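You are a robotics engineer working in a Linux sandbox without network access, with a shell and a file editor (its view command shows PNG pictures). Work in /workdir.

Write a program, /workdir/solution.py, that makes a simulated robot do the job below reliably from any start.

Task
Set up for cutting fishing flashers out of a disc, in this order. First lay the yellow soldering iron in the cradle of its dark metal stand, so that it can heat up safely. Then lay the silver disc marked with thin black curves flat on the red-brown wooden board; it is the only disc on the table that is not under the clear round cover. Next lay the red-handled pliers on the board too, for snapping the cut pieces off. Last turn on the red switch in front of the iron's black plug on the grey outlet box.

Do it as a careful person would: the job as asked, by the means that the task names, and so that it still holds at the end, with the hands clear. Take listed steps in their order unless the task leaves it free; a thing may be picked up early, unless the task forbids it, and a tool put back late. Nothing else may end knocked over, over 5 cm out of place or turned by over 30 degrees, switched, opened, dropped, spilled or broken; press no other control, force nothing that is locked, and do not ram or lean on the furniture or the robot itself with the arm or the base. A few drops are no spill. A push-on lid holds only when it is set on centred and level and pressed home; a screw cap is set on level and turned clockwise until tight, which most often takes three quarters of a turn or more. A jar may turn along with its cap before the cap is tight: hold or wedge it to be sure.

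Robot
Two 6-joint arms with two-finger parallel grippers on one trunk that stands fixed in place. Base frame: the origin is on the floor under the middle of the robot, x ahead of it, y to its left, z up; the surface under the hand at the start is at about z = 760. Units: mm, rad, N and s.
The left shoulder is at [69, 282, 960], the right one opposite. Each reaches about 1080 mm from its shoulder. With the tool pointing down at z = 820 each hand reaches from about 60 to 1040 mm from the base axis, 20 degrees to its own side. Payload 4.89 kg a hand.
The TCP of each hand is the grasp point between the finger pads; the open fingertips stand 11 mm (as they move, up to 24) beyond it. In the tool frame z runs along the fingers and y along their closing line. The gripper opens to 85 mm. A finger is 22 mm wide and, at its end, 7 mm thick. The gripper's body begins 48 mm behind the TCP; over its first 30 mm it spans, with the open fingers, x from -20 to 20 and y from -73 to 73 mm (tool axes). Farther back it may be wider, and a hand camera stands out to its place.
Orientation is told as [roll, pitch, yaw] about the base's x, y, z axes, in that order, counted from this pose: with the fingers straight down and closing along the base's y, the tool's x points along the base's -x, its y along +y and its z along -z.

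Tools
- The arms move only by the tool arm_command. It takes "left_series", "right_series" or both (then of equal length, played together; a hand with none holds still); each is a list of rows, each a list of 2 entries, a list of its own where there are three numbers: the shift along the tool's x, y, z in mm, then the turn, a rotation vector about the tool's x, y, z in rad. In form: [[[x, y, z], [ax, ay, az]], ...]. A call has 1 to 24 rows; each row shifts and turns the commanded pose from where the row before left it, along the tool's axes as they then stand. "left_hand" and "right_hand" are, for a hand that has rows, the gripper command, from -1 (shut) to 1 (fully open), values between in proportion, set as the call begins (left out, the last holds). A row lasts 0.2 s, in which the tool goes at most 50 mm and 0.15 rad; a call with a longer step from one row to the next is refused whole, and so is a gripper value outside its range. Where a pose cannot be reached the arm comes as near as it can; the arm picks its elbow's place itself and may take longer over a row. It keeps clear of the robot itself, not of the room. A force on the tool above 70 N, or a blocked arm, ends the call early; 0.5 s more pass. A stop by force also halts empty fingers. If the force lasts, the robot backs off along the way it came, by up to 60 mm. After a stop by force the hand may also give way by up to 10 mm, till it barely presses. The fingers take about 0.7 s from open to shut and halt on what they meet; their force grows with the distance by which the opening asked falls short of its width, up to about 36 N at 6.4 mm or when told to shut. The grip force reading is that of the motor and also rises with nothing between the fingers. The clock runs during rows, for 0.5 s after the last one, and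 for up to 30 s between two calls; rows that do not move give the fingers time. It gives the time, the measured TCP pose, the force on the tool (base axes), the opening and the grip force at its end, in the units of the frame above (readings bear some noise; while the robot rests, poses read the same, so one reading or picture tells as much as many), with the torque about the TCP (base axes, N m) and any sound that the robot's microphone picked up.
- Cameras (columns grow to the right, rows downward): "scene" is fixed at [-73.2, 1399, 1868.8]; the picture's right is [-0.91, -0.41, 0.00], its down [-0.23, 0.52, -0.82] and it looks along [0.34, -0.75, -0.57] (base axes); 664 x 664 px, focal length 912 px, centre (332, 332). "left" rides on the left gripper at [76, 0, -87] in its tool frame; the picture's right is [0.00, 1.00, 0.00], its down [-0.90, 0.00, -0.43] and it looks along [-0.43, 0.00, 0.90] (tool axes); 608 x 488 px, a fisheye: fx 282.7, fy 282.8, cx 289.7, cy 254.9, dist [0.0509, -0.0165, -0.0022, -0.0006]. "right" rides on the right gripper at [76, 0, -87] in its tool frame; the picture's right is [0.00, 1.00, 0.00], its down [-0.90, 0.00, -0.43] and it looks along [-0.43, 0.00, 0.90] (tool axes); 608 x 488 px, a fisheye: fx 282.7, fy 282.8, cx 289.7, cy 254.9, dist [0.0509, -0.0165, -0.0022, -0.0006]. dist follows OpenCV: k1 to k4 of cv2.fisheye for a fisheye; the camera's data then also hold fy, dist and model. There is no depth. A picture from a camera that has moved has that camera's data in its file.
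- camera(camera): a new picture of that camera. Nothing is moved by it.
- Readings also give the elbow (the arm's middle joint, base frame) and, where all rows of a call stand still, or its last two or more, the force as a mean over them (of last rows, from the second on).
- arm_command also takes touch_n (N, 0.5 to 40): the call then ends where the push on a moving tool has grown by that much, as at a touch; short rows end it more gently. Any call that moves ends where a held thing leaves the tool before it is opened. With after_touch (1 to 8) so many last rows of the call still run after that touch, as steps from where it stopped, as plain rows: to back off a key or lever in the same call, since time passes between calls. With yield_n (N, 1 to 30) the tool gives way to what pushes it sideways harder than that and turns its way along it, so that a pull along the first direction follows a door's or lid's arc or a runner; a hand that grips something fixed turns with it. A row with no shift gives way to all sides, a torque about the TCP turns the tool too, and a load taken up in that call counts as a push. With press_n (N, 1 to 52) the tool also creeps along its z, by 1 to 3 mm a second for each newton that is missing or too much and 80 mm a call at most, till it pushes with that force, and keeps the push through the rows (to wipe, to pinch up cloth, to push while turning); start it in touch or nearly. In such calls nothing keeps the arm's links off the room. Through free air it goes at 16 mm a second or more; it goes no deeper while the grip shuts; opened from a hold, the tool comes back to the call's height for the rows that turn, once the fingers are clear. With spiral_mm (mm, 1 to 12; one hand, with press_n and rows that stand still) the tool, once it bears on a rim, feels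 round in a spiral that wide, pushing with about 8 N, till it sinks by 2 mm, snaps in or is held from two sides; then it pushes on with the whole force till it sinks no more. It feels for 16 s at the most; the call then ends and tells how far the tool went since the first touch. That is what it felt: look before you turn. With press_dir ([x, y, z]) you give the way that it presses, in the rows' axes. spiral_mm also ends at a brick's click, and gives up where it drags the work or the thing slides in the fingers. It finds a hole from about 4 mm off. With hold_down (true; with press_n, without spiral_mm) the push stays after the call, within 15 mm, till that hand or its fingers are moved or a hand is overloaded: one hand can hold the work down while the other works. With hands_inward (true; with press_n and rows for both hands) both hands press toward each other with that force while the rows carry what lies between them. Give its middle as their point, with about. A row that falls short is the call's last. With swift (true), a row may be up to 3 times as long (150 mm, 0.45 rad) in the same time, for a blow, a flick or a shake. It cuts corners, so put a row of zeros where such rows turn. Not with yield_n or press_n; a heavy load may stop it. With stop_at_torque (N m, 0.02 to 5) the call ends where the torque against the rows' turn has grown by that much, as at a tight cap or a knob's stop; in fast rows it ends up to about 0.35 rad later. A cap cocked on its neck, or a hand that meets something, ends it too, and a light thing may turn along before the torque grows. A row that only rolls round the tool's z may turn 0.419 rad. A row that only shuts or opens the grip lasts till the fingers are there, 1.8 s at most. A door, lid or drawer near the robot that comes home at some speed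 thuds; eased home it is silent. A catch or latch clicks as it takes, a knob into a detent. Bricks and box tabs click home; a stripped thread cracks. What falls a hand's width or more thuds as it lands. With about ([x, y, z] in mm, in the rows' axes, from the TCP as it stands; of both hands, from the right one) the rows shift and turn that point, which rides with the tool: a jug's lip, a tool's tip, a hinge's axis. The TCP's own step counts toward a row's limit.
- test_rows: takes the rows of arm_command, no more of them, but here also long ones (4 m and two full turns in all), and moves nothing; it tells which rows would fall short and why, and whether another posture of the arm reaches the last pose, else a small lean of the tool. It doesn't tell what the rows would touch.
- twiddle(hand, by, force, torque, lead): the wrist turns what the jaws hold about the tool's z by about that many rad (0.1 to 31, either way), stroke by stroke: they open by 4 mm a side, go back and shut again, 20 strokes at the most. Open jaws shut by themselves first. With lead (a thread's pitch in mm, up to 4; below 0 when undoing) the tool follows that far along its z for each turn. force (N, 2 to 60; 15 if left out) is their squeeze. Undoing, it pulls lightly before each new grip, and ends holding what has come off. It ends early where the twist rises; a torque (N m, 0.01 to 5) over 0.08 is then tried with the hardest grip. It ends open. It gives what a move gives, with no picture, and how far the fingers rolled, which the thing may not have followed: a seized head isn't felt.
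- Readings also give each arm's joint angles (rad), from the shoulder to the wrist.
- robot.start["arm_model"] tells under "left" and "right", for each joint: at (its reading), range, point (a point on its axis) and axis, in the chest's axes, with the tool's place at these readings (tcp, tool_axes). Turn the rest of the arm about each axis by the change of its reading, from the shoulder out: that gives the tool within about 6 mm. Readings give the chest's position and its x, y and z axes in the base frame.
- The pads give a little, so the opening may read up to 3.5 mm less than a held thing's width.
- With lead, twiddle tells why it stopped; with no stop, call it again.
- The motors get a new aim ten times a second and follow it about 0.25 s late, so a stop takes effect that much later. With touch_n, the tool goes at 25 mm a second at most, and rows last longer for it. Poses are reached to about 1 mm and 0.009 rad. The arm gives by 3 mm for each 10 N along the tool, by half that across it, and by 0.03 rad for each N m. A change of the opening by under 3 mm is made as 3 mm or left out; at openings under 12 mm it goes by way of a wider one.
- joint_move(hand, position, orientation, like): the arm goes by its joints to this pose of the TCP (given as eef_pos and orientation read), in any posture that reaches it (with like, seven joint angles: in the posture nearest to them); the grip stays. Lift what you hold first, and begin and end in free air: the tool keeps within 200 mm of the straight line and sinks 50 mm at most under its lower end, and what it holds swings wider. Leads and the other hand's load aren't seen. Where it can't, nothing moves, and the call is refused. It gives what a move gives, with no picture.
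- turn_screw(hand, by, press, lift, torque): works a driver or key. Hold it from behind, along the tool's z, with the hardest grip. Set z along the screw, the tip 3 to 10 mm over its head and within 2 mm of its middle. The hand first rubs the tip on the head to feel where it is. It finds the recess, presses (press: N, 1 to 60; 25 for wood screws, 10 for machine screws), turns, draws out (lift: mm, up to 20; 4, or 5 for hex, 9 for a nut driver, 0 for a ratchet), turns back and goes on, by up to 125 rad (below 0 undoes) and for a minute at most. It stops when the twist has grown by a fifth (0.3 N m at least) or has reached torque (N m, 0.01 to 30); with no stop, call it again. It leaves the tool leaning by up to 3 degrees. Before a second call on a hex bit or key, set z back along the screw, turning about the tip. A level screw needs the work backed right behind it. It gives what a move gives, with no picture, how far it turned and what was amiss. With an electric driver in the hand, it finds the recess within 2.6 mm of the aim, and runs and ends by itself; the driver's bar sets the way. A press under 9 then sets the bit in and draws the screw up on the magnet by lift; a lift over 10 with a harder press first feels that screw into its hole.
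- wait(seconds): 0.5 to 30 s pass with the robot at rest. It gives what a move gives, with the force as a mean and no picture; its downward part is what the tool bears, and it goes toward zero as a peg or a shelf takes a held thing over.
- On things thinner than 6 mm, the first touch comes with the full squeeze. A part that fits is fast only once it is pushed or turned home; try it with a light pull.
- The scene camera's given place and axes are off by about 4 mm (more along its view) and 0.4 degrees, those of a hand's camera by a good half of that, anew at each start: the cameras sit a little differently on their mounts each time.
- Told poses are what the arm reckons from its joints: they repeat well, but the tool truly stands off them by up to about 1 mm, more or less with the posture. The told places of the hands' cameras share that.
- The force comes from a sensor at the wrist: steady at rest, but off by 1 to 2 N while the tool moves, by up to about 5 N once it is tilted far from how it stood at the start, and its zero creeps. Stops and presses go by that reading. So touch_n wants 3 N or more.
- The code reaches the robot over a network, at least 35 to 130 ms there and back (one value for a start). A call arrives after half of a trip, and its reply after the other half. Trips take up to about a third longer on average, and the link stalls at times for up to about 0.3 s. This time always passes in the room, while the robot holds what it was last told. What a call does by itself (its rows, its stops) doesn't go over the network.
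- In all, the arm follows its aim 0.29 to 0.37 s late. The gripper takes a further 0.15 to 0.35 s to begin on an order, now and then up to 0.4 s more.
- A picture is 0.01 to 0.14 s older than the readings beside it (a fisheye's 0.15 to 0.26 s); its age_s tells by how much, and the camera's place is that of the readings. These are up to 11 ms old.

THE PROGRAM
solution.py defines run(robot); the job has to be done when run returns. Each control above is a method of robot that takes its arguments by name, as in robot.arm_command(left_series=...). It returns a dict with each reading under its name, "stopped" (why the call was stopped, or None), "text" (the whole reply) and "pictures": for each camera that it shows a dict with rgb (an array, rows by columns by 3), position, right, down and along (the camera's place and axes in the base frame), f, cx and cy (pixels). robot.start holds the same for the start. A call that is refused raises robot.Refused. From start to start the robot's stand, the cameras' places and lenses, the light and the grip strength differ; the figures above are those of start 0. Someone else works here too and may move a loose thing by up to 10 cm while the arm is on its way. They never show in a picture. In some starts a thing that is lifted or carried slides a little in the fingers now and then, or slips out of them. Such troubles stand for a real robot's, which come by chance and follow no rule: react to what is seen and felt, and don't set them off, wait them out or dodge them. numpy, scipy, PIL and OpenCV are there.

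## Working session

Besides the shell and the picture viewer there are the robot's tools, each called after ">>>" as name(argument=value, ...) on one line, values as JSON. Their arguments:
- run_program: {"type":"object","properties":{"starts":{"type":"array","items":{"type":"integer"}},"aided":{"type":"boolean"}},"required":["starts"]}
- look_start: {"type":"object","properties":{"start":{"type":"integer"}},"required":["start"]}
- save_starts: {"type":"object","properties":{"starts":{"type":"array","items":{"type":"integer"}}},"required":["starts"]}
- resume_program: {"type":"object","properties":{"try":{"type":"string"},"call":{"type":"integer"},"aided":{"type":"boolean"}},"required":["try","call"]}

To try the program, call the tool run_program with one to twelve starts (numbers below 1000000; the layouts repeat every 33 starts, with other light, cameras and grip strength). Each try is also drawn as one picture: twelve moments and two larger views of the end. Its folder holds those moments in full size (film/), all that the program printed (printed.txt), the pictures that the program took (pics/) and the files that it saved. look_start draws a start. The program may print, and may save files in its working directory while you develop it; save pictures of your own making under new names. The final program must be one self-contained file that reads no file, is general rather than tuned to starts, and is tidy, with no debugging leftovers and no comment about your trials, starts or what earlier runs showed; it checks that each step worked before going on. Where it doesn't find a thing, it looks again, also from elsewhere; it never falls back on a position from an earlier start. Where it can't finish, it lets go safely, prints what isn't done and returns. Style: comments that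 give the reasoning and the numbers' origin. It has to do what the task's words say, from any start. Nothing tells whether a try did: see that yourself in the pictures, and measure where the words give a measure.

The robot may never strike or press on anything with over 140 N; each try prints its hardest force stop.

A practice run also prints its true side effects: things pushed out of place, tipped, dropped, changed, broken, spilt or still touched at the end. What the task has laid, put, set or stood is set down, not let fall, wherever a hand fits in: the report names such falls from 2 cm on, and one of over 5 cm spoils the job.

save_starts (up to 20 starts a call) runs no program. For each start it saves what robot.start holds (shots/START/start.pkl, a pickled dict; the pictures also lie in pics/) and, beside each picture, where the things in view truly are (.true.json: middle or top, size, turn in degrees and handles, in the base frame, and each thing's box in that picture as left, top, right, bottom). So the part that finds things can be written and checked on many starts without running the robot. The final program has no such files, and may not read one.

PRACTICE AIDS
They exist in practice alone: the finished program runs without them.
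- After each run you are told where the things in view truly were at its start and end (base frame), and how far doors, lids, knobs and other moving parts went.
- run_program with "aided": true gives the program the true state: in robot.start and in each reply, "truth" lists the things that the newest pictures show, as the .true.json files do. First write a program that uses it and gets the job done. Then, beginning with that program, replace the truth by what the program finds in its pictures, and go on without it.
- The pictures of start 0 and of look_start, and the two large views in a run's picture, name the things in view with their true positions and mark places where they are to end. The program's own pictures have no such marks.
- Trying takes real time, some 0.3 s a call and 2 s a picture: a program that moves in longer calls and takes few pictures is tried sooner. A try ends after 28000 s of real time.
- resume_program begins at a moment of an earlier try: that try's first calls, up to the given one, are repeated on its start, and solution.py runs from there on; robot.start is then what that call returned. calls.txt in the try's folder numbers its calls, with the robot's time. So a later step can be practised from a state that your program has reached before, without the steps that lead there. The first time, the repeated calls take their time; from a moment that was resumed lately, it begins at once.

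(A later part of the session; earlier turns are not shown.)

```bash
cd /workdir; mkdir -p dev out; cat > dev/truth.py <<'E'
import json,pickle,sys
def truth(n):
    T={}
    for c in ('scene','left','right'):
        for t in json.load(open(f'/workdir/shots/{n}/pics/000_{c}.true.json'))['things']:
            T.setdefault(t['name'],t)
    return T
def start(n): return pickle.load(open(f'/workdir/shots/{n}/start.pkl','rb'))
if __name__=='__main__':
    names=set()
    for n in range(40): names|=set(truth(n))
    print(names)
    for nm in ['soldering iron','iron stand','iron stand cradle','marked disc','teak board','pliers','first outlet switch','second outlet switch','soldering iron plug','tip cleaner pot','bead jar lid']:
        print(nm)
        for n in range(40):
            t=truth(n).get(nm)
            if t: print(' ',n,{k:v for k,v in t.items() if k not in('name','box','moves','shut_open')})
            else: print(' ',n,None)
E
python3 dev/truth.py | cut -c1-200 | head -210
```

```text
{'bead jar', 'second outlet switch', 'teak board', 'soldering iron', 'fishing line spool', 'marked disc', 'fume fan plug', 'brass wool', 'first outlet switch', 'spindle cover', 'spare disc', 'solderin
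soldering iron
  0 {'centre': [712.0, 103.0, 782.0], 'size': [224.0, 37.0, 37.0], 'yaw': -90.0, 'tilt': 7, 'foot_top_z': [749.0, 814.0]}
  1 {'centre': [662.0, 103.0, 782.0], 'size': [224.0, 37.0, 37.0], 'yaw': -90.0, 'tilt': 7, 'foot_top_z': [749.0, 814.0]}
  2 {'centre': [762.0, 3.0, 782.0], 'size': [224.0, 37.0, 37.0], 'yaw': -90.0, 'tilt': 7, 'foot_top_z': [749.0, 814.0]}
  3 {'centre': [812.0, 53.0, 782.0], 'size': [224.0, 37.0, 37.0], 'yaw': -90.0, 'tilt': 7, 'foot_top_z': [749.0, 814.0]}
  4 {'centre': [762.0, 53.0, 782.0], 'size': [224.0, 37.0, 37.0], 'yaw': -90.0, 'tilt': 7, 'foot_top_z': [749.0, 814.0]}
  5 {'centre': [712.0, 203.0, 782.0], 'size': [224.0, 37.0, 37.0], 'yaw': -90.0, 'tilt': 7, 'foot_top_z': [749.0, 814.0]}
  6 {'centre': [712.0, 53.0, 782.0], 'size': [224.0, 37.0, 37.0], 'yaw': -90.0, 'tilt': 7, 'foot_top_z': [749.0, 814.0]}
  7 {'centre': [762.0, 153.0, 782.0], 'size': [224.0, 37.0, 37.0], 'yaw': -90.0, 'tilt': 7, 'foot_top_z': [749.0, 814.0]}
  8 {'centre': [712.0, 153.0, 782.0], 'size': [224.0, 37.0, 37.0], 'yaw': -90.0, 'tilt': 7, 'foot_top_z': [749.0, 814.0]}
  9 {'centre': [762.0, 103.0, 782.0], 'size': [224.0, 37.0, 37.0], 'yaw': -90.0, 'tilt': 7, 'foot_top_z': [749.0, 814.0]}
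  10 {'centre': [712.0, 103.0, 782.0], 'size': [224.0, 37.0, 37.0], 'yaw': -90.0, 'tilt': 7, 'foot_top_z': [749.0, 814.0]}
  11 {'centre': [662.0, 103.0, 782.0], 'size': [224.0, 37.0, 37.0], 'yaw': -90.0, 'tilt': 7, 'foot_top_z': [749.0, 814.0]}
  12 {'centre': [762.0, 3.0, 782.0], 'size': [224.0, 37.0, 37.0], 'yaw': -90.0, 'tilt': 7, 'foot_top_z': [749.0, 814.0]}
  13 {'centre': [812.0, 53.0, 782.0], 'size': [224.0, 37.0, 37.0], 'yaw': -90.0, 'tilt': 7, 'foot_top_z': [749.0, 814.0]}
  14 {'centre': [762.0, 53.0, 782.0], 'size': [224.0, 37.0, 37.0], 'yaw': -90.0, 'tilt': 7, 'foot_top_z': [749.0, 814.0]}
  15 {'centre': [712.0, 203.0, 782.0], 'size': [224.0, 37.0, 37.0], 'yaw': -90.0, 'tilt': 7, 'foot_top_z': [749.0, 814.0]}
  16 {'centre': [712.0, 53.0, 782.0], 'size': [224.0, 37.0, 37.0], 'yaw': -90.0, 'tilt': 7, 'foot_top_z': [749.0, 814.0]}
  17 {'centre': [762.0, 153.0, 782.0], 'size': [224.0, 37.0, 37.0], 'yaw': -90.0, 'tilt': 7, 'foot_top_z': [749.0, 814.0]}
  18 {'centre': [712.0, 153.0, 782.0], 'size': [224.0, 37.0, 37.0], 'yaw': -90.0, 'tilt': 7, 'foot_top_z': [749.0, 814.0]}
  19 {'centre': [762.0, 103.0, 782.0], 'size': [224.0, 37.0, 37.0], 'yaw': -90.0, 'tilt': 7, 'foot_top_z': [749.0, 814.0]}
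  20 {'centre': [812.0, 53.0, 782.0], 'size': [224.0, 37.0, 37.0], 'yaw': -90.0, 'tilt': 7, 'foot_top_z': [749.0, 814.0]}
  21 {'centre': [762.0, 53.0, 782.0], 'size': [224.0, 37.0, 37.0], 'yaw': -90.0, 'tilt': 7, 'foot_top_z': [749.0, 814.0]}
  22 {'centre': [712.0, 203.0, 782.0], 'size': [224.0, 37.0, 37.0], 'yaw': -90.0, 'tilt': 7, 'foot_top_z': [749.0, 814.0]}
  23 {'centre': [712.0, 53.0, 782.0], 'size': [224.0, 37.0, 37.0], 'yaw': -90.0, 'tilt': 7, 'foot_top_z': [749.0, 814.0]}
  24 {'centre': [762.0, 153.0, 782.0], 'size': [224.0, 37.0, 37.0], 'yaw': -90.0, 'tilt': 7, 'foot_top_z': [749.0, 814.0]}
  25 {'centre': [712.0, 153.0, 782.0], 'size': [224.0, 37.0, 37.0], 'yaw': -90.0, 'tilt': 7, 'foot_top_z': [749.0, 814.0]}
  26 {'centre': [762.0, 103.0, 782.0], 'size': [224.0, 37.0, 37.0], 'yaw': -90.0, 'tilt': 7, 'foot_top_z': [749.0, 814.0]}
  27 {'centre': [712.0, 53.0, 782.0], 'size': [224.0, 37.0, 37.0], 'yaw': -90.0, 'tilt': 7, 'foot_top_z': [749.0, 814.0]}
  28 {'centre': [762.0, 153.0, 782.0], 'size': [224.0, 37.0, 37.0], 'yaw': -90.0, 'tilt': 7, 'foot_top_z': [749.0, 814.0]}
  29 {'centre': [712.0, 153.0, 782.0], 'size': [224.0, 37.0, 37.0], 'yaw': -90.0, 'tilt': 7, 'foot_top_z': [749.0, 814.0]}
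  30 {'centre': [762.0, 103.0, 782.0], 'size': [224.0, 37.0, 37.0], 'yaw': -90.0, 'tilt': 7, 'foot_top_z': [749.0, 814.0]}
  31 {'centre': [712.0, 153.0, 782.0], 'size': [224.0, 37.0, 37.0], 'yaw': -90.0, 'tilt': 7, 'foot_top_z': [749.0, 814.0]}
  32 {'centre': [762.0, 103.0, 782.0], 'size': [224.0, 37.0, 37.0], 'yaw': -90.0, 'tilt': 7, 'foot_top_z': [749.0, 814.0]}
  33 {'centre': [712.0, 103.0, 782.0], 'size': [224.0, 37.0, 37.0], 'yaw': -90.0, 'tilt': 7, 'foot_top_z': [749.0, 814.0]}
  34 {'centre': [662.0, 103.0, 782.0], 'size': [224.0, 37.0, 37.0], 'yaw': -90.0, 'tilt': 7, 'foot_top_z': [749.0, 814.0]}
  35 {'centre': [762.0, 3.0, 782.0], 'size': [224.0, 37.0, 37.0], 'yaw': -90.0, 'tilt': 7, 'foot_top_z': [749.0, 814.0]}
  36 {'centre': [812.0, 53.0, 782.0], 'size': [224.0, 37.0, 37.0], 'yaw': -90.0, 'tilt': 7, 'foot_top_z': [749.0, 814.0]}
  37 {'centre': [762.0, 53.0, 782.0], 'size': [224.0, 37.0, 37.0], 'yaw': -90.0, 'tilt': 7, 'foot_top_z': [749.0, 814.0]}
  38 {'centre': [712.0, 203.0, 782.0], 'size': [224.0, 37.0, 37.0], 'yaw': -90.0, 'tilt': 7, 'foot_top_z': [749.0, 814.0]}
  39 {'centre': [712.0, 53.0, 782.0], 'size': [224.0, 37.0, 37.0], 'yaw': -90.0, 'tilt': 7, 'foot_top_z': [749.0, 814.0]}
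iron stand
  0 {'centre': [500.0, 0.0, 787.0], 'size': [190.0, 75.0, 54.0], 'yaw': -90.0, 'tilt': 0, 'foot_top_z': [760.0, 814.0]}
  1 {'centre': [450.0, 0.0, 787.0], 'size': [190.0, 75.0, 54.0], 'yaw': -90.0, 'tilt': 0, 'foot_top_z': [760.0, 814.0]}
  2 {'centre': [550.0, -100.0, 787.0], 'size': [190.0, 75.0, 54.0], 'yaw': -90.0, 'tilt': 0, 'foot_top_z': [760.0, 814.0]}
  3 {'centre': [600.0, -50.0, 787.0], 'size': [190.0, 75.0, 54.0], 'yaw': -90.0, 'tilt': 0, 'foot_top_z': [760.0, 814.0]}
  4 {'centre': [550.0, -50.0, 787.0], 'size': [190.0, 75.0, 54.0], 'yaw': -90.0, 'tilt': 0, 'foot_top_z': [760.0, 814.0]}
  5 {'centre': [500.0, 100.0, 787.0], 'size': [190.0, 75.0, 54.0], 'yaw': -90.0, 'tilt': 0, 'foot_top_z': [760.0, 814.0]}
  6 {'centre': [500.0, -50.0, 787.0], 'size': [190.0, 75.0, 54.0], 'yaw': -90.0, 'tilt': 0, 'foot_top_z': [760.0, 814.0]}
  7 {'centre': [550.0, 50.0, 787.0], 'size': [190.0, 75.0, 54.0], 'yaw': -90.0, 'tilt': 0, 'foot_top_z': [760.0, 814.0]}
  8 {'centre': [500.0, 50.0, 787.0], 'size': [190.0, 75.0, 54.0], 'yaw': -90.0, 'tilt': 0, 'foot_top_z': [760.0, 814.0]}
  9 {'centre': [550.0, 0.0, 787.0], 'size': [190.0, 75.0, 54.0], 'yaw': -90.0, 'tilt': 0, 'foot_top_z': [760.0, 814.0]}
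  10 None
  11 {'centre': [450.0, 0.0, 787.0], 'size': [190.0, 75.0, 54.0], 'yaw': -90.0, 'tilt': 0, 'foot_top_z': [760.0, 814.0]}
  12 {'centre': [550.0, -100.0, 787.0], 'size': [190.0, 75.0, 54.0], 'yaw': -90.0, 'tilt': 0, 'foot_top_z': [760.0, 814.0]}
  13 {'centre': [600.0, -50.0, 787.0], 'size': [190.0, 75.0, 54.0], 'yaw': -90.0, 'tilt': 0, 'foot_top_z': [760.0, 814.0]}
  14 {'centre': [550.0, -50.0, 787.0], 'size': [190.0, 75.0, 54.0], 'yaw': -90.0, 'tilt': 0, 'foot_top_z': [760.0, 814.0]}
  15 None
  16 {'centre': [500.0, -50.0, 787.0], 'size': [190.0, 75.0, 54.0], 'yaw': -90.0, 'tilt': 0, 'foot_top_z': [760.0, 814.0]}
  17 None
  18 {'centre': [500.0, 50.0, 787.0], 'size': [190.0, 75.0, 54.0], 'yaw': -90.0, 'tilt': 0, 'foot_top_z': [760.0, 814.0]}
  19 {'centre': [550.0, 0.0, 787.0], 'size': [190.0, 75.0, 54.0], 'yaw': -90.0, 'tilt': 0, 'foot_top_z': [760.0, 814.0]}
  20 {'centre': [600.0, -50.0, 787.0], 'size': [190.0, 75.0, 54.0], 'yaw': -90.0, 'tilt': 0, 'foot_top_z': [760.0, 814.0]}
  21 {'centre': [550.0, -50.0, 787.0], 'size': [190.0, 75.0, 54.0], 'yaw': -90.0, 'tilt': 0, 'foot_top_z': [760.0, 814.0]}
  22 {'centre': [500.0, 100.0, 787.0], 'size': [190.0, 75.0, 54.0], 'yaw': -90.0, 'tilt': 0, 'foot_top_z': [760.0, 814.0]}
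  23 None
  24 {'centre': [550.0, 50.0, 787.0], 'size': [190.0, 75.0, 54.0], 'yaw': -90.0, 'tilt': 0, 'foot_top_z': [760.0, 814.0]}
  25 None
  26 {'centre': [550.0, 0.0, 787.0], 'size': [190.0, 75.0, 54.0], 'yaw': -90.0, 'tilt': 0, 'foot_top_z': [760.0, 814.0]}
  27 {'centre': [500.0, -50.0, 787.0], 'size': [190.0, 75.0, 54.0], 'yaw': -90.0, 'tilt': 0, 'foot_top_z': [760.0, 814.0]}
  28 {'centre': [550.0, 50.0, 787.0], 'size': [190.0, 75.0, 54.0], 'yaw': -90.0, 'tilt': 0, 'foot_top_z': [760.0, 814.0]}
  29 {'centre': [500.0, 50.0, 787.0], 'size': [190.0, 75.0, 54.0], 'yaw': -90.0, 'tilt': 0, 'foot_top_z': [760.0, 814.0]}
  30 {'centre': [550.0, 0.0, 787.0], 'size': [190.0, 75.0, 54.0], 'yaw': -90.0, 'tilt': 0, 'foot_top_z': [760.0, 814.0]}
  31 None
  32 {'centre': [550.0, 0.0, 787.0], 'size': [190.0, 75.0, 54.0], 'yaw': -90.0, 'tilt': 0, 'foot_top_z': [760.0, 814.0]}
  33 {'centre': [500.0, 0.0, 787.0], 'size': [190.0, 75.0, 54.0], 'yaw': -90.0, 'tilt': 0, 'foot_top_z': [760.0, 814.0]}
  34 None
  35 {'centre': [550.0, -100.0, 787.0], 'size': [190.0, 75.0, 54.0], 'yaw': -90.0, 'tilt': 0, 'foot_top_z': [760.0, 814.0]}
  36 {'centre': [600.0, -50.0, 787.0], 'size': [190.0, 75.0, 54.0], 'yaw': -90.0, 'tilt': 0, 'foot_top_z': [760.0, 814.0]}
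  37 {'centre': [550.0, -50.0, 787.0], 'size': [190.0, 75.0, 54.0], 'yaw': -90.0, 'tilt': 0, 'foot_top_z': [760.0, 814.0]}
  38 {'centre': [500.0, 100.0, 787.0], 'size': [190.0, 75.0, 54.0], 'yaw': -90.0, 'tilt': 0, 'foot_top_z': [760.0, 814.0]}
  39 None
iron stand cradle
  0 {'top': [500.0, -10.0, 784.0], 'size': [190.0, 60.0], 'yaw': -90.0}
  1 {'top': [450.0, -10.0, 784.0], 'size': [190.0, 60.0], 'yaw': -90.0}
  2 {'top': [550.0, -110.0, 784.0], 'size': [190.0, 60.0], 'yaw': -90.0}
  3 {'top': [600.0, -60.0, 784.0], 'size': [190.0, 60.0], 'yaw': -90.0}
  4 {'top': [550.0, -60.0, 784.0], 'size': [190.0, 60.0], 'yaw': -90.0}
  5 {'top': [500.0, 90.0, 784.0], 'size': [190.0, 60.0], 'yaw': -90.0}
  6 {'top': [500.0, -60.0, 784.0], 'size': [190.0, 60.0], 'yaw': -90.0}
  7 {'top': [550.0, 40.0, 784.0], 'size': [190.0, 60.0], 'yaw': -90.0}
  8 {'top': [500.0, 40.0, 784.0], 'size': [190.0, 60.0], 'yaw': -90.0}
  9 {'top': [550.0, -10.0, 784.0], 'size': [190.0, 60.0], 'yaw': -90.0}
  10 {'top': [500.0, -10.0, 784.0], 'size': [190.0, 60.0], 'yaw': -90.0}
  11 {'top': [450.0, -10.0, 784.0], 'size': [190.0, 60.0], 'yaw': -90.0}
  12 {'top': [550.0, -110.0, 784.0], 'size': [190.0, 60.0], 'yaw': -90.0}
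  13 {'top': [600.0, -60.0, 784.0], 'size': [190.0, 60.0], 'yaw': -90.0}
  14 {'top': [550.0, -60.0, 784.0], 'size': [190.0, 60.0], 'yaw': -90.0}
  15 {'top': [500.0, 90.0, 784.0], 'size': [190.0, 60.0], 'yaw': -90.0}
  16 {'top': [500.0, -60.0, 784.0], 'size': [190.0, 60.0], 'yaw': -90.0}
  17 {'top': [550.0, 40.0, 784.0], 'size': [190.0, 60.0], 'yaw': -90.0}
  18 {'top': [500.0, 40.0, 784.0], 'size': [190.0, 60.0], 'yaw': -90.0}
  19 {'top': [550.0, -10.0, 784.0], 'size': [190.0, 60.0], 'yaw': -90.0}
  20 {'top': [600.0, -60.0, 784.0], 'size': [190.0, 60.0], 'yaw': -90.0}
  21 {'top': [550.0, -60.0, 784.0], 'size': [190.0, 60.0], 'yaw': -90.0}
  22 {'top': [500.0, 90.0, 784.0], 'size': [190.0, 60.0], 'yaw': -90.0}
  23 {'top': [500.0, -60.0, 784.0], 'size': [190.0, 60.0], 'yaw': -90.0}
  24 {'top': [550.0, 40.0, 784.0], 'size': [190.0, 60.0], 'yaw': -90.0}
  25 {'top': [500.0, 40.0, 784.0], 'size': [190.0, 60.0], 'yaw': -90.0}
  26 {'top': [550.0, -10.0, 784.0], 'size': [190.0, 60.0], 'yaw': -90.0}
  27 {'top': [500.0, -60.0, 784.0], 'size': [190.0, 60.0], 'yaw': -90.0}
  28 {'top': [550.0, 40.0, 784.0], 'size': [190.0, 60.0], 'yaw': -90.0}
  29 {'top': [500.0, 40.0, 784.0], 'size': [190.0, 60.0], 'yaw': -90.0}
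  30 {'top': [550.0, -10.0, 784.0], 'size': [190.0, 60.0], 'yaw': -90.0}
  31 {'top': [500.0, 40.0, 784.0], 'size': [190.0, 60.0], 'yaw': -90.0}
  32 {'top': [550.0, -10.0, 784.0], 'size': [190.0, 60.0], 'yaw': -90.0}
  33 {'top': [500.0, -10.0, 784.0], 'size': [190.0, 60.0], 'yaw': -90.0}
  34 {'top': [450.0, -10.0, 784.0], 'size': [190.0, 60.0], 'yaw': -90.0}
  35 {'top': [550.0, -110.0, 784.0], 'size': [190.0, 60.0], 'yaw': -90.0}
  36 {'top': [600.0, -60.0, 784.0], 'size': [190.0, 60.0], 'yaw': -90.0}
  37 {'top': [550.0, -60.0, 784.0], 'size': [190.0, 60.0], 'yaw': -90.0}
  38 {'top': [500.0, 90.0, 784.0], 'size': [190.0, 60.0], 'yaw': -90.0}
  39 {'top': [500.0, -60.0, 784.0], 'size': [190.0, 60.0], 'yaw': -90.0}
marked disc
  0 {'centre': [410.0, 270.0, 847.0], 'size': [120.0, 120.0, 1.0], 'yaw': -90.0, 'tilt': 0, 'foot_top_z': [846.0, 848.0]}
  1 {'centre': [360.0, 270.0, 847.0], 'size': [120.0, 120.0, 1.0], 'yaw': -90.0, 'tilt': 0, 'foot_top_z': [846.0, 848.0]}
  2 {'centre': [460.0, 170.0, 847.0], 'size': [120.0, 120.0, 1.0], 'yaw': -90.0, 'tilt': 0, 'foot_top_z': [846.0, 848.0]}
  3 {'centre': [510.0, 220.0, 847.0], 'size': [120.0, 120.0, 1.0], 'yaw': -90.0, 'tilt': 0, 'foot_top_z': [846.0, 848.0]}
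  4 {'centre': [460.0, 220.0, 847.0], 'size': [120.0, 120.0, 1.0], 'yaw': -90.0, 'tilt': 0, 'foot_top_z': [846.0, 848.0]}
  5 {'centre': [410.0, 370.0, 847.0], 'size': [120.0, 120.0, 1.0], 'yaw': -90.0, 'tilt': 0, 'foot_top_z': [846.0, 848.0]}
  6 {'centre': [410.0, 220.0, 847.0], 'size': [120.0, 120.0, 1.0], 'yaw': -90.0, 'tilt': 0, 'foot_top_z': [846.0, 848.0]}
  7 {'centre': [460.0, 320.0, 847.0], 'size': [120.0, 120.0, 1.0], 'yaw': -90.0, 'tilt': 0, 'foot_top_z': [846.0, 848.0]}
  8 {'centre': [410.0, 320.0, 847.0], 'size': [120.0, 120.0, 1.0], 'yaw': -90.0, 'tilt': 0, 'foot_top_z': [846.0, 848.0]}
  9 {'centre': [460.0, 270.0, 847.0], 'size': [120.0, 120.0, 1.0], 'yaw': -90.0, 'tilt': 0, 'foot_top_z': [846.0, 848.0]}
  10 {'centre': [410.0, 270.0, 847.0], 'size': [120.0, 120.0, 1.0], 'yaw': -90.0, 'tilt': 0, 'foot_top_z': [846.0, 848.0]}
  11 {'centre': [360.0, 270.0, 847.0], 'size': [120.0, 120.0, 1.0], 'yaw': -90.0, 'tilt': 0, 'foot_top_z': [846.0, 848.0]}
  12 {'centre': [460.0, 170.0, 847.0], 'size': [120.0, 120.0, 1.0], 'yaw': -90.0, 'tilt': 0, 'foot_top_z': [846.0, 848.0]}
  13 {'centre': [510.0, 220.0, 847.0], 'size': [120.0, 120.0, 1.0], 'yaw': -90.0, 'tilt': 0, 'foot_top_z': [846.0, 848.0]}
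  14 {'centre': [460.0, 220.0, 847.0], 'size': [120.0, 120.0, 1.0], 'yaw': -90.0, 'tilt': 0, 'foot_top_z': [846.0, 848.0]}
  15 {'centre': [410.0, 370.0, 847.0], 'size': [120.0, 120.0, 1.0], 'yaw': -90.0, 'tilt': 0, 'foot_top_z': [846.0, 848.0]}
  16 {'centre': [410.0, 220.0, 847.0], 'size': [120.0, 120.0, 1.0], 'yaw': -90.0, 'tilt': 0, 'foot_top_z': [846.0, 848.0]}
  17 {'centre': [460.0, 320.0, 847.0], 'size': [120.0, 120.0, 1.0], 'yaw': -90.0, 'tilt': 0, 'foot_top_z': [846.0, 848.0]}
  18 {'centre': [410.0, 320.0, 847.0], 'size': [120.0, 120.0, 1.0], 'yaw': -90.0, 'tilt': 0, 'foot_top_z': [846.0, 848.0]}
  19 {'centre': [460.0, 270.0, 847.0], 'size': [120.0, 120.0, 1.0], 'yaw': -90.0, 'tilt': 0, 'foot_top_z': [846.0, 848.0]}
  20 {'centre': [510.0, 220.0, 847.0], 'size': [120.0, 120.0, 1.0], 'yaw': -90.0, 'tilt': 0, 'foot_top_z': [846.0, 848.0]}
  21 {'centre': [460.0, 220.0, 847.0], 'size': [120.0, 120.0, 1.0], 'yaw': -90.0, 'tilt': 0, 'foot_top_z': [846.0, 848.0]}
  22 {'centre': [410.0, 370.0, 847.0], 'size': [120.0, 120.0, 1.0], 'yaw': -90.0, 'tilt': 0, 'foot_top_z': [846.0, 848.0]}
  23 {'centre': [410.0, 220.0, 847.0], 'size': [120.0, 120.0, 1.0], 'yaw': -90.0, 'tilt': 0, 'foot_top_z': [846.0, 848.0]}
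  24 {'centre': [460.0, 320.0, 847.0], 'size': [120.0, 120.0, 1.0], 'yaw': -90.0, 'tilt': 0, 'foot_top_z': [846.0, 848.0]}
  25 {'centre': [410.0, 320.0, 847.0], 'size': [120.0, 120.0, 1.0], 'yaw': -90.0, 'tilt': 0, 'foot_top_z': [846.0, 848.0]}
  26 {'centre': [460.0, 270.0, 847.0], 'size': [120.0, 120.0, 1.0], 'yaw': -90.0, 'tilt': 0, 'foot_top_z': [846.0, 848.0]}
  27 {'centre': [410.0, 220.0, 847.0], 'size': [120.0, 120.0, 1.0], 'yaw': -90.0, 'tilt': 0, 'foot_top_z': [846.0, 848.0]}
  28 {'centre': [460.0, 320.0, 847.0], 'size': [120.0, 120.0, 1.0], 'yaw': -90.0, 'tilt': 0, 'foot_top_z': [846.0, 848.0]}
  29 {'centre': [410.0, 320.0, 847.0], 'size': [120.0, 120.0, 1.0], 'yaw': -90.0, 'tilt': 0, 'foot_top_z': [846.0, 848.0]}
  30 {'centre': [460.0, 270.0, 847.0], 'size': [120.0, 120.0, 1.0], 'yaw': -90.0, 'tilt': 0, 'foot_top_z': [846.0, 848.0]}
  31 {'centre': [410.0, 320.0, 847.0], 'size': [120.0, 120.0, 1.0], 'yaw': -90.0, 'tilt': 0, 'foot_top_z': [846.0, 848.0]}
  32 {'centre': [460.0, 270.0, 847.0], 'size': [120.0, 120.0, 1.0], 'yaw': -90.0, 'tilt': 0, 'foot_top_z': [846.0, 848.0]}
  33 {'centre': [410.0, 270.0, 847.0], 'size': [120.0, 120.0, 1.0], 'yaw': -90.0, 'tilt': 0, 'foot_top_z': [846.0, 848.0]}
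  34 {'centre': [360.0, 270.0, 847.0], 'size': [120.0, 120.0, 1.0], 'yaw': -90.0, 'tilt': 0, 'foot_top_z': [846.0, 848.0]}
  35 {'centre': [460.0, 170.0, 847.0], 'size': [120.0, 120.0, 1.0], 'yaw': -90.0, 'tilt': 0, 'foot_top_z': [846.0, 848.0]}
  36 {'centre': [510.0, 220.0, 847.0], 'size': [120.0, 120.0, 1.0], 'yaw': -90.0, 'tilt': 0, 'foot_top_z': [846.0, 848.0]}
  37 {'centre': [460.0, 220.0, 847.0], 'size': [120.0, 120.0, 1.0], 'yaw': -90.0, 'tilt': 0, 'foot_top_z': [846.0, 848.0]}
  38 {'centre': [410.0, 370.0, 847.0], 'size': [120.0, 120.0, 1.0], 'yaw': -90.0, 'tilt': 0, 'foot_top_z': [846.0, 848.0]}
  39 {'centre': [410.0, 220.0, 847.0], 'size': [120.0, 120.0, 1.0], 'yaw': -90.0, 'tilt': 0, 'foot_top_z': [846.0, 848.0]}
teak board
  0 {'centre': [700.0, 335.0, 766.0], 'size': [400.0, 300.0, 12.0], 'yaw': -90.0, 'tilt': 0, 'foot_top_z': [760.0, 772.0]}
  1 {'centre': [650.0, 335.0, 766.0], 'size': [400.0, 300.0, 12.0], 'yaw': -90.0, 'tilt': 0, 'foot_top_z': [760.0, 772.0]}
  2 {'centre': [750.0, 235.0, 766.0], 'size': [400.0, 300.0, 12.0], 'yaw': -90.0, 'tilt': 0, 'foot_top_z': [760.0, 772.0]}
  3 {'centre': [800.0, 285.0, 766.0], 'size': [400.0, 300.0, 12.0], 'yaw': -90.0, 'tilt': 0, 'foot_top_z': [760.0, 772.0]}
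  4 {'centre': [750.0, 285.0, 766.0], 'size': [400.0, 300.0, 12.0], 'yaw': -90.0, 'tilt': 0, 'foot_top_z': [760.0, 772.0]}
  5 {'centre': [700.0, 435.0, 766.0], 'size': [400.0, 300.0, 12.0], 'yaw': -90.0, 'tilt': 0, 'foot_top_z': [760.0, 772.0]}
  6 {'centre': [700.0, 285.0, 766.0], 'size': [400.0, 300.0, 12.0], 'yaw': -90.0, 'tilt': 0, 'foot_top_z': [760.0, 772.0]}
  7 {'centre': [750.0, 385.0, 766.0], 'size': [400.0, 300.0, 12.0], 'yaw': -90.0, 'tilt': 0, 'foot_top_z': [760.0, 772.0]}
  8 {'centre': [700.0, 385.0, 766.0], 'size': [400.0, 300.0, 12.0], 'yaw': -90.0, 'tilt': 0, 'foot_top_z': [760.0, 772.0]}
  9 {'centre': [750.0, 335.0, 766.0], 'size': [400.0, 300.0, 12.0], 'yaw': -90.0, 'tilt': 0, 'foot_top_z': [760.0, 772.0]}
  10 {'centre': [700.0, 335.0, 766.0], 'size': [400.0, 300.0, 12.0], 'yaw': -90.0, 'tilt': 0, 'foot_top_z': [760.0, 772.0]}
  11 {'centre': [650.0, 335.0, 766.0], 'size': [400.0, 300.0, 12.0], 'yaw': -90.0, 'tilt': 0, 'foot_top_z': [760.0, 772.0]}
  12 {'centre': [750.0, 235.0, 766.0], 'size': [400.0, 300.0, 12.0], 'yaw': -90.0, 'tilt': 0, 'foot_top_z': [760.0, 772.0]}
  13 {'centre': [800.0, 285.0, 766.0], 'size': [400.0, 300.0, 12.0], 'yaw': -90.0, 'tilt': 0, 'foot_top_z': [760.0, 772.0]}
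  14 {'centre': [750.0, 285.0, 766.0], 'size': [400.0, 300.0, 12.0], 'yaw': -90.0, 'tilt': 0, 'foot_top_z': [760.0, 772.0]}
  15 {'centre': [700.0, 435.0, 766.0], 'size': [400.0, 300.0, 12.0], 'yaw': -90.0, 'tilt': 0, 'foot_top_z': [760.0, 772.0]}
  16 {'centre': [700.0, 285.0, 766.0], 'size': [400.0, 300.0, 12.0], 'yaw': -90.0, 'tilt': 0, 'foot_top_z': [760.0, 772.0]}
  17 {'centre': [750.0, 385.0, 766.0], 'size': [400.0, 300.0, 12.0], 'yaw': -90.0, 'tilt': 0, 'foot_top_z': [760.0, 772.0]}
  18 {'centre': [700.0, 385.0, 766.0], 'size': [400.0, 300.0, 12.0], 'yaw': -90.0, 'tilt': 0, 'foot_top_z': [760.0, 772.0]}
  19 {'centre': [750.0, 335.0, 766.0], 'size': [400.0, 300.0, 12.0], 'yaw': -90.0, 'tilt': 0, 'foot_top_z': [760.0, 772.0]}
  20 {'centre': [800.0, 285.0, 766.0], 'size': [400.0, 300.0, 12.0], 'yaw': -90.0, 'tilt': 0, 'foot_top_z': [760.0, 772.0]}
  21 {'centre': [750.0, 285.0, 766.0], 'size': [400.0, 300.0, 12.0], 'yaw': -90.0, 'tilt': 0, 'foot_top_z': [760.0, 772.0]}
  22 {'centre': [700.0, 435.0, 766.0], 'size': [400.0, 300.0, 12.0], 'yaw': -90.0, 'tilt': 0, 'foot_top_z': [760.0, 772.0]}
  23 {'centre': [700.0, 285.0, 766.0], 'size': [400.0, 300.0, 12.0], 'yaw': -90.0, 'tilt': 0, 'foot_top_z': [760.0, 772.0]}
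  24 {'centre': [750.0, 385.0, 766.0], 'size': [400.0, 300.0, 12.0], 'yaw': -90.0, 'tilt': 0, 'foot_top_z': [760.0, 772.0]}
  25 {'centre': [700.0, 385.0, 766.0], 'size': [400.0, 300.0, 12.0], 'yaw': -90.0, 'tilt': 0, 'foot_top_z': [760.0, 772.0]}
  26 {'centre': [750.0, 335.0, 766.0], 'size': [400.0, 300.0, 12.0], 'yaw': -90.0, 'tilt': 0, 'foot_top_z': [760.0, 772.0]}
  27 {'centre': [700.0, 285.0, 766.0], 'size': [400.0, 300.0, 12.0], 'yaw': -90.0, 'tilt': 0, 'foot_top_z': [760.0, 772.0]}
  28 {'centre': [750.0, 385.0, 766.0], 'size': [400.0, 300.0, 12.0], 'yaw': -90.0, 'tilt': 0, 'foot_top_z': [760.0, 772.0]}
  29 {'centre': [700.0, 385.0, 766.0], 'size': [400.0, 300.0, 12.0], 'yaw': -90.0, 'tilt': 0, 'foot_top_z': [760.0, 772.0]}
  30 {'centre': [750.0, 335.0, 766.0], 'size': [400.0, 300.0, 12.0], 'yaw': -90.0, 'tilt': 0, 'foot_top_z': [760.0, 772.0]}
  31 {'centre': [700.0, 385.0, 766.0], 'size': [400.0, 300.0, 12.0], 'yaw': -90.0, 'tilt': 0, 'foot_top_z': [760.0, 772.0]}
  32 {'centre': [750.0, 335.0, 766.0], 'size': [400.0, 300.0, 12.0], 'yaw': -90.0, 'tilt': 0, 'foot_top_z': [760.0, 772.0]}
  33 {'centre': [700.0, 335.0, 766.0], 'size': [400.0, 300.0, 12.0], 'yaw': -90.0, 'tilt': 0, 'foot_top_z': [760.0, 772.0]}
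  34 {'centre': [650.0, 335.0, 766.0], 'size': [400.0, 300.0, 12.0], 'yaw': -90.0, 'tilt': 0, 'foot_top_z': [760.0, 772.0]}
  35 {'centre': [750.0, 235.0, 766.0], 'size': [400.0, 300.0, 12.0], 'yaw': -90.0, 'tilt': 0, 'foot_top_z': [760.0, 772.0]}
  36 {'centre': [800.0, 285.0, 766.0], 'size': [400.0, 300.0, 12.0], 'yaw': -90.0, 'tilt': 0, 'foot_top_z': [760.0, 772.0]}
  37 {'centre': [750.0, 285.0, 766.0], 'size': [400.0, 300.0, 12.0], 'yaw': -90.0, 'tilt': 0, 'foot_top_z': [760.0, 772.0]}
  38 {'centre': [700.0, 435.0, 766.0], 'size': [400.0, 300.0, 12.0], 'yaw': -90.0, 'tilt': 0, 'foot_top_z': [760.0, 772.0]}
  39 {'centre': [700.0, 285.0, 766.0], 'size': [400.0, 300.0, 12.0], 'yaw': -90.0, 'tilt': 0, 'foot_top_z': [760.0, 772.0]}
pliers
  0 {'centre': [623.0, -393.0, 768.0], 'size': [173.0, 40.0, 16.0], 'yaw': -72.0, 'tilt': 1, 'foot_top_z': [758.0, 777.0], 'handles': [[618.0, -353.0, 767.0]]}
  1 {'centre': [573.0, -393.0, 768.0], 'size': [173.0, 40.0, 16.0], 'yaw': -72.0, 'tilt': 1, 'foot_top_z': [758.0, 777.0], 'handles': [[568.0, -353.0, 767.0]]}
  2 {'centre': [673.0, -493.0, 768.0], 'size': [173.0, 40.0, 16.0], 'yaw': -72.0, 'tilt': 1, 'foot_top_z': [758.0, 777.0], 'handles': [[668.0, -453.0, 767.0]]}Traceback (most recent call last):
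  File "/workdir/dev/truth.py", line 17, in <module>
    if t: print(' ',n,{k:v for k,v in t.items() if k not in('name','box','moves','shut_open')})
          ~~~~~^^^^^^^^^^^^^^^^^^^^^^^^^^^^^^^^^^^^^^^^^^^^^^^^^^^^^^^^^^^^^^^^^^^^^^^^^^^^^^^^
BrokenPipeError: [Errno 32] Broken pipe
```

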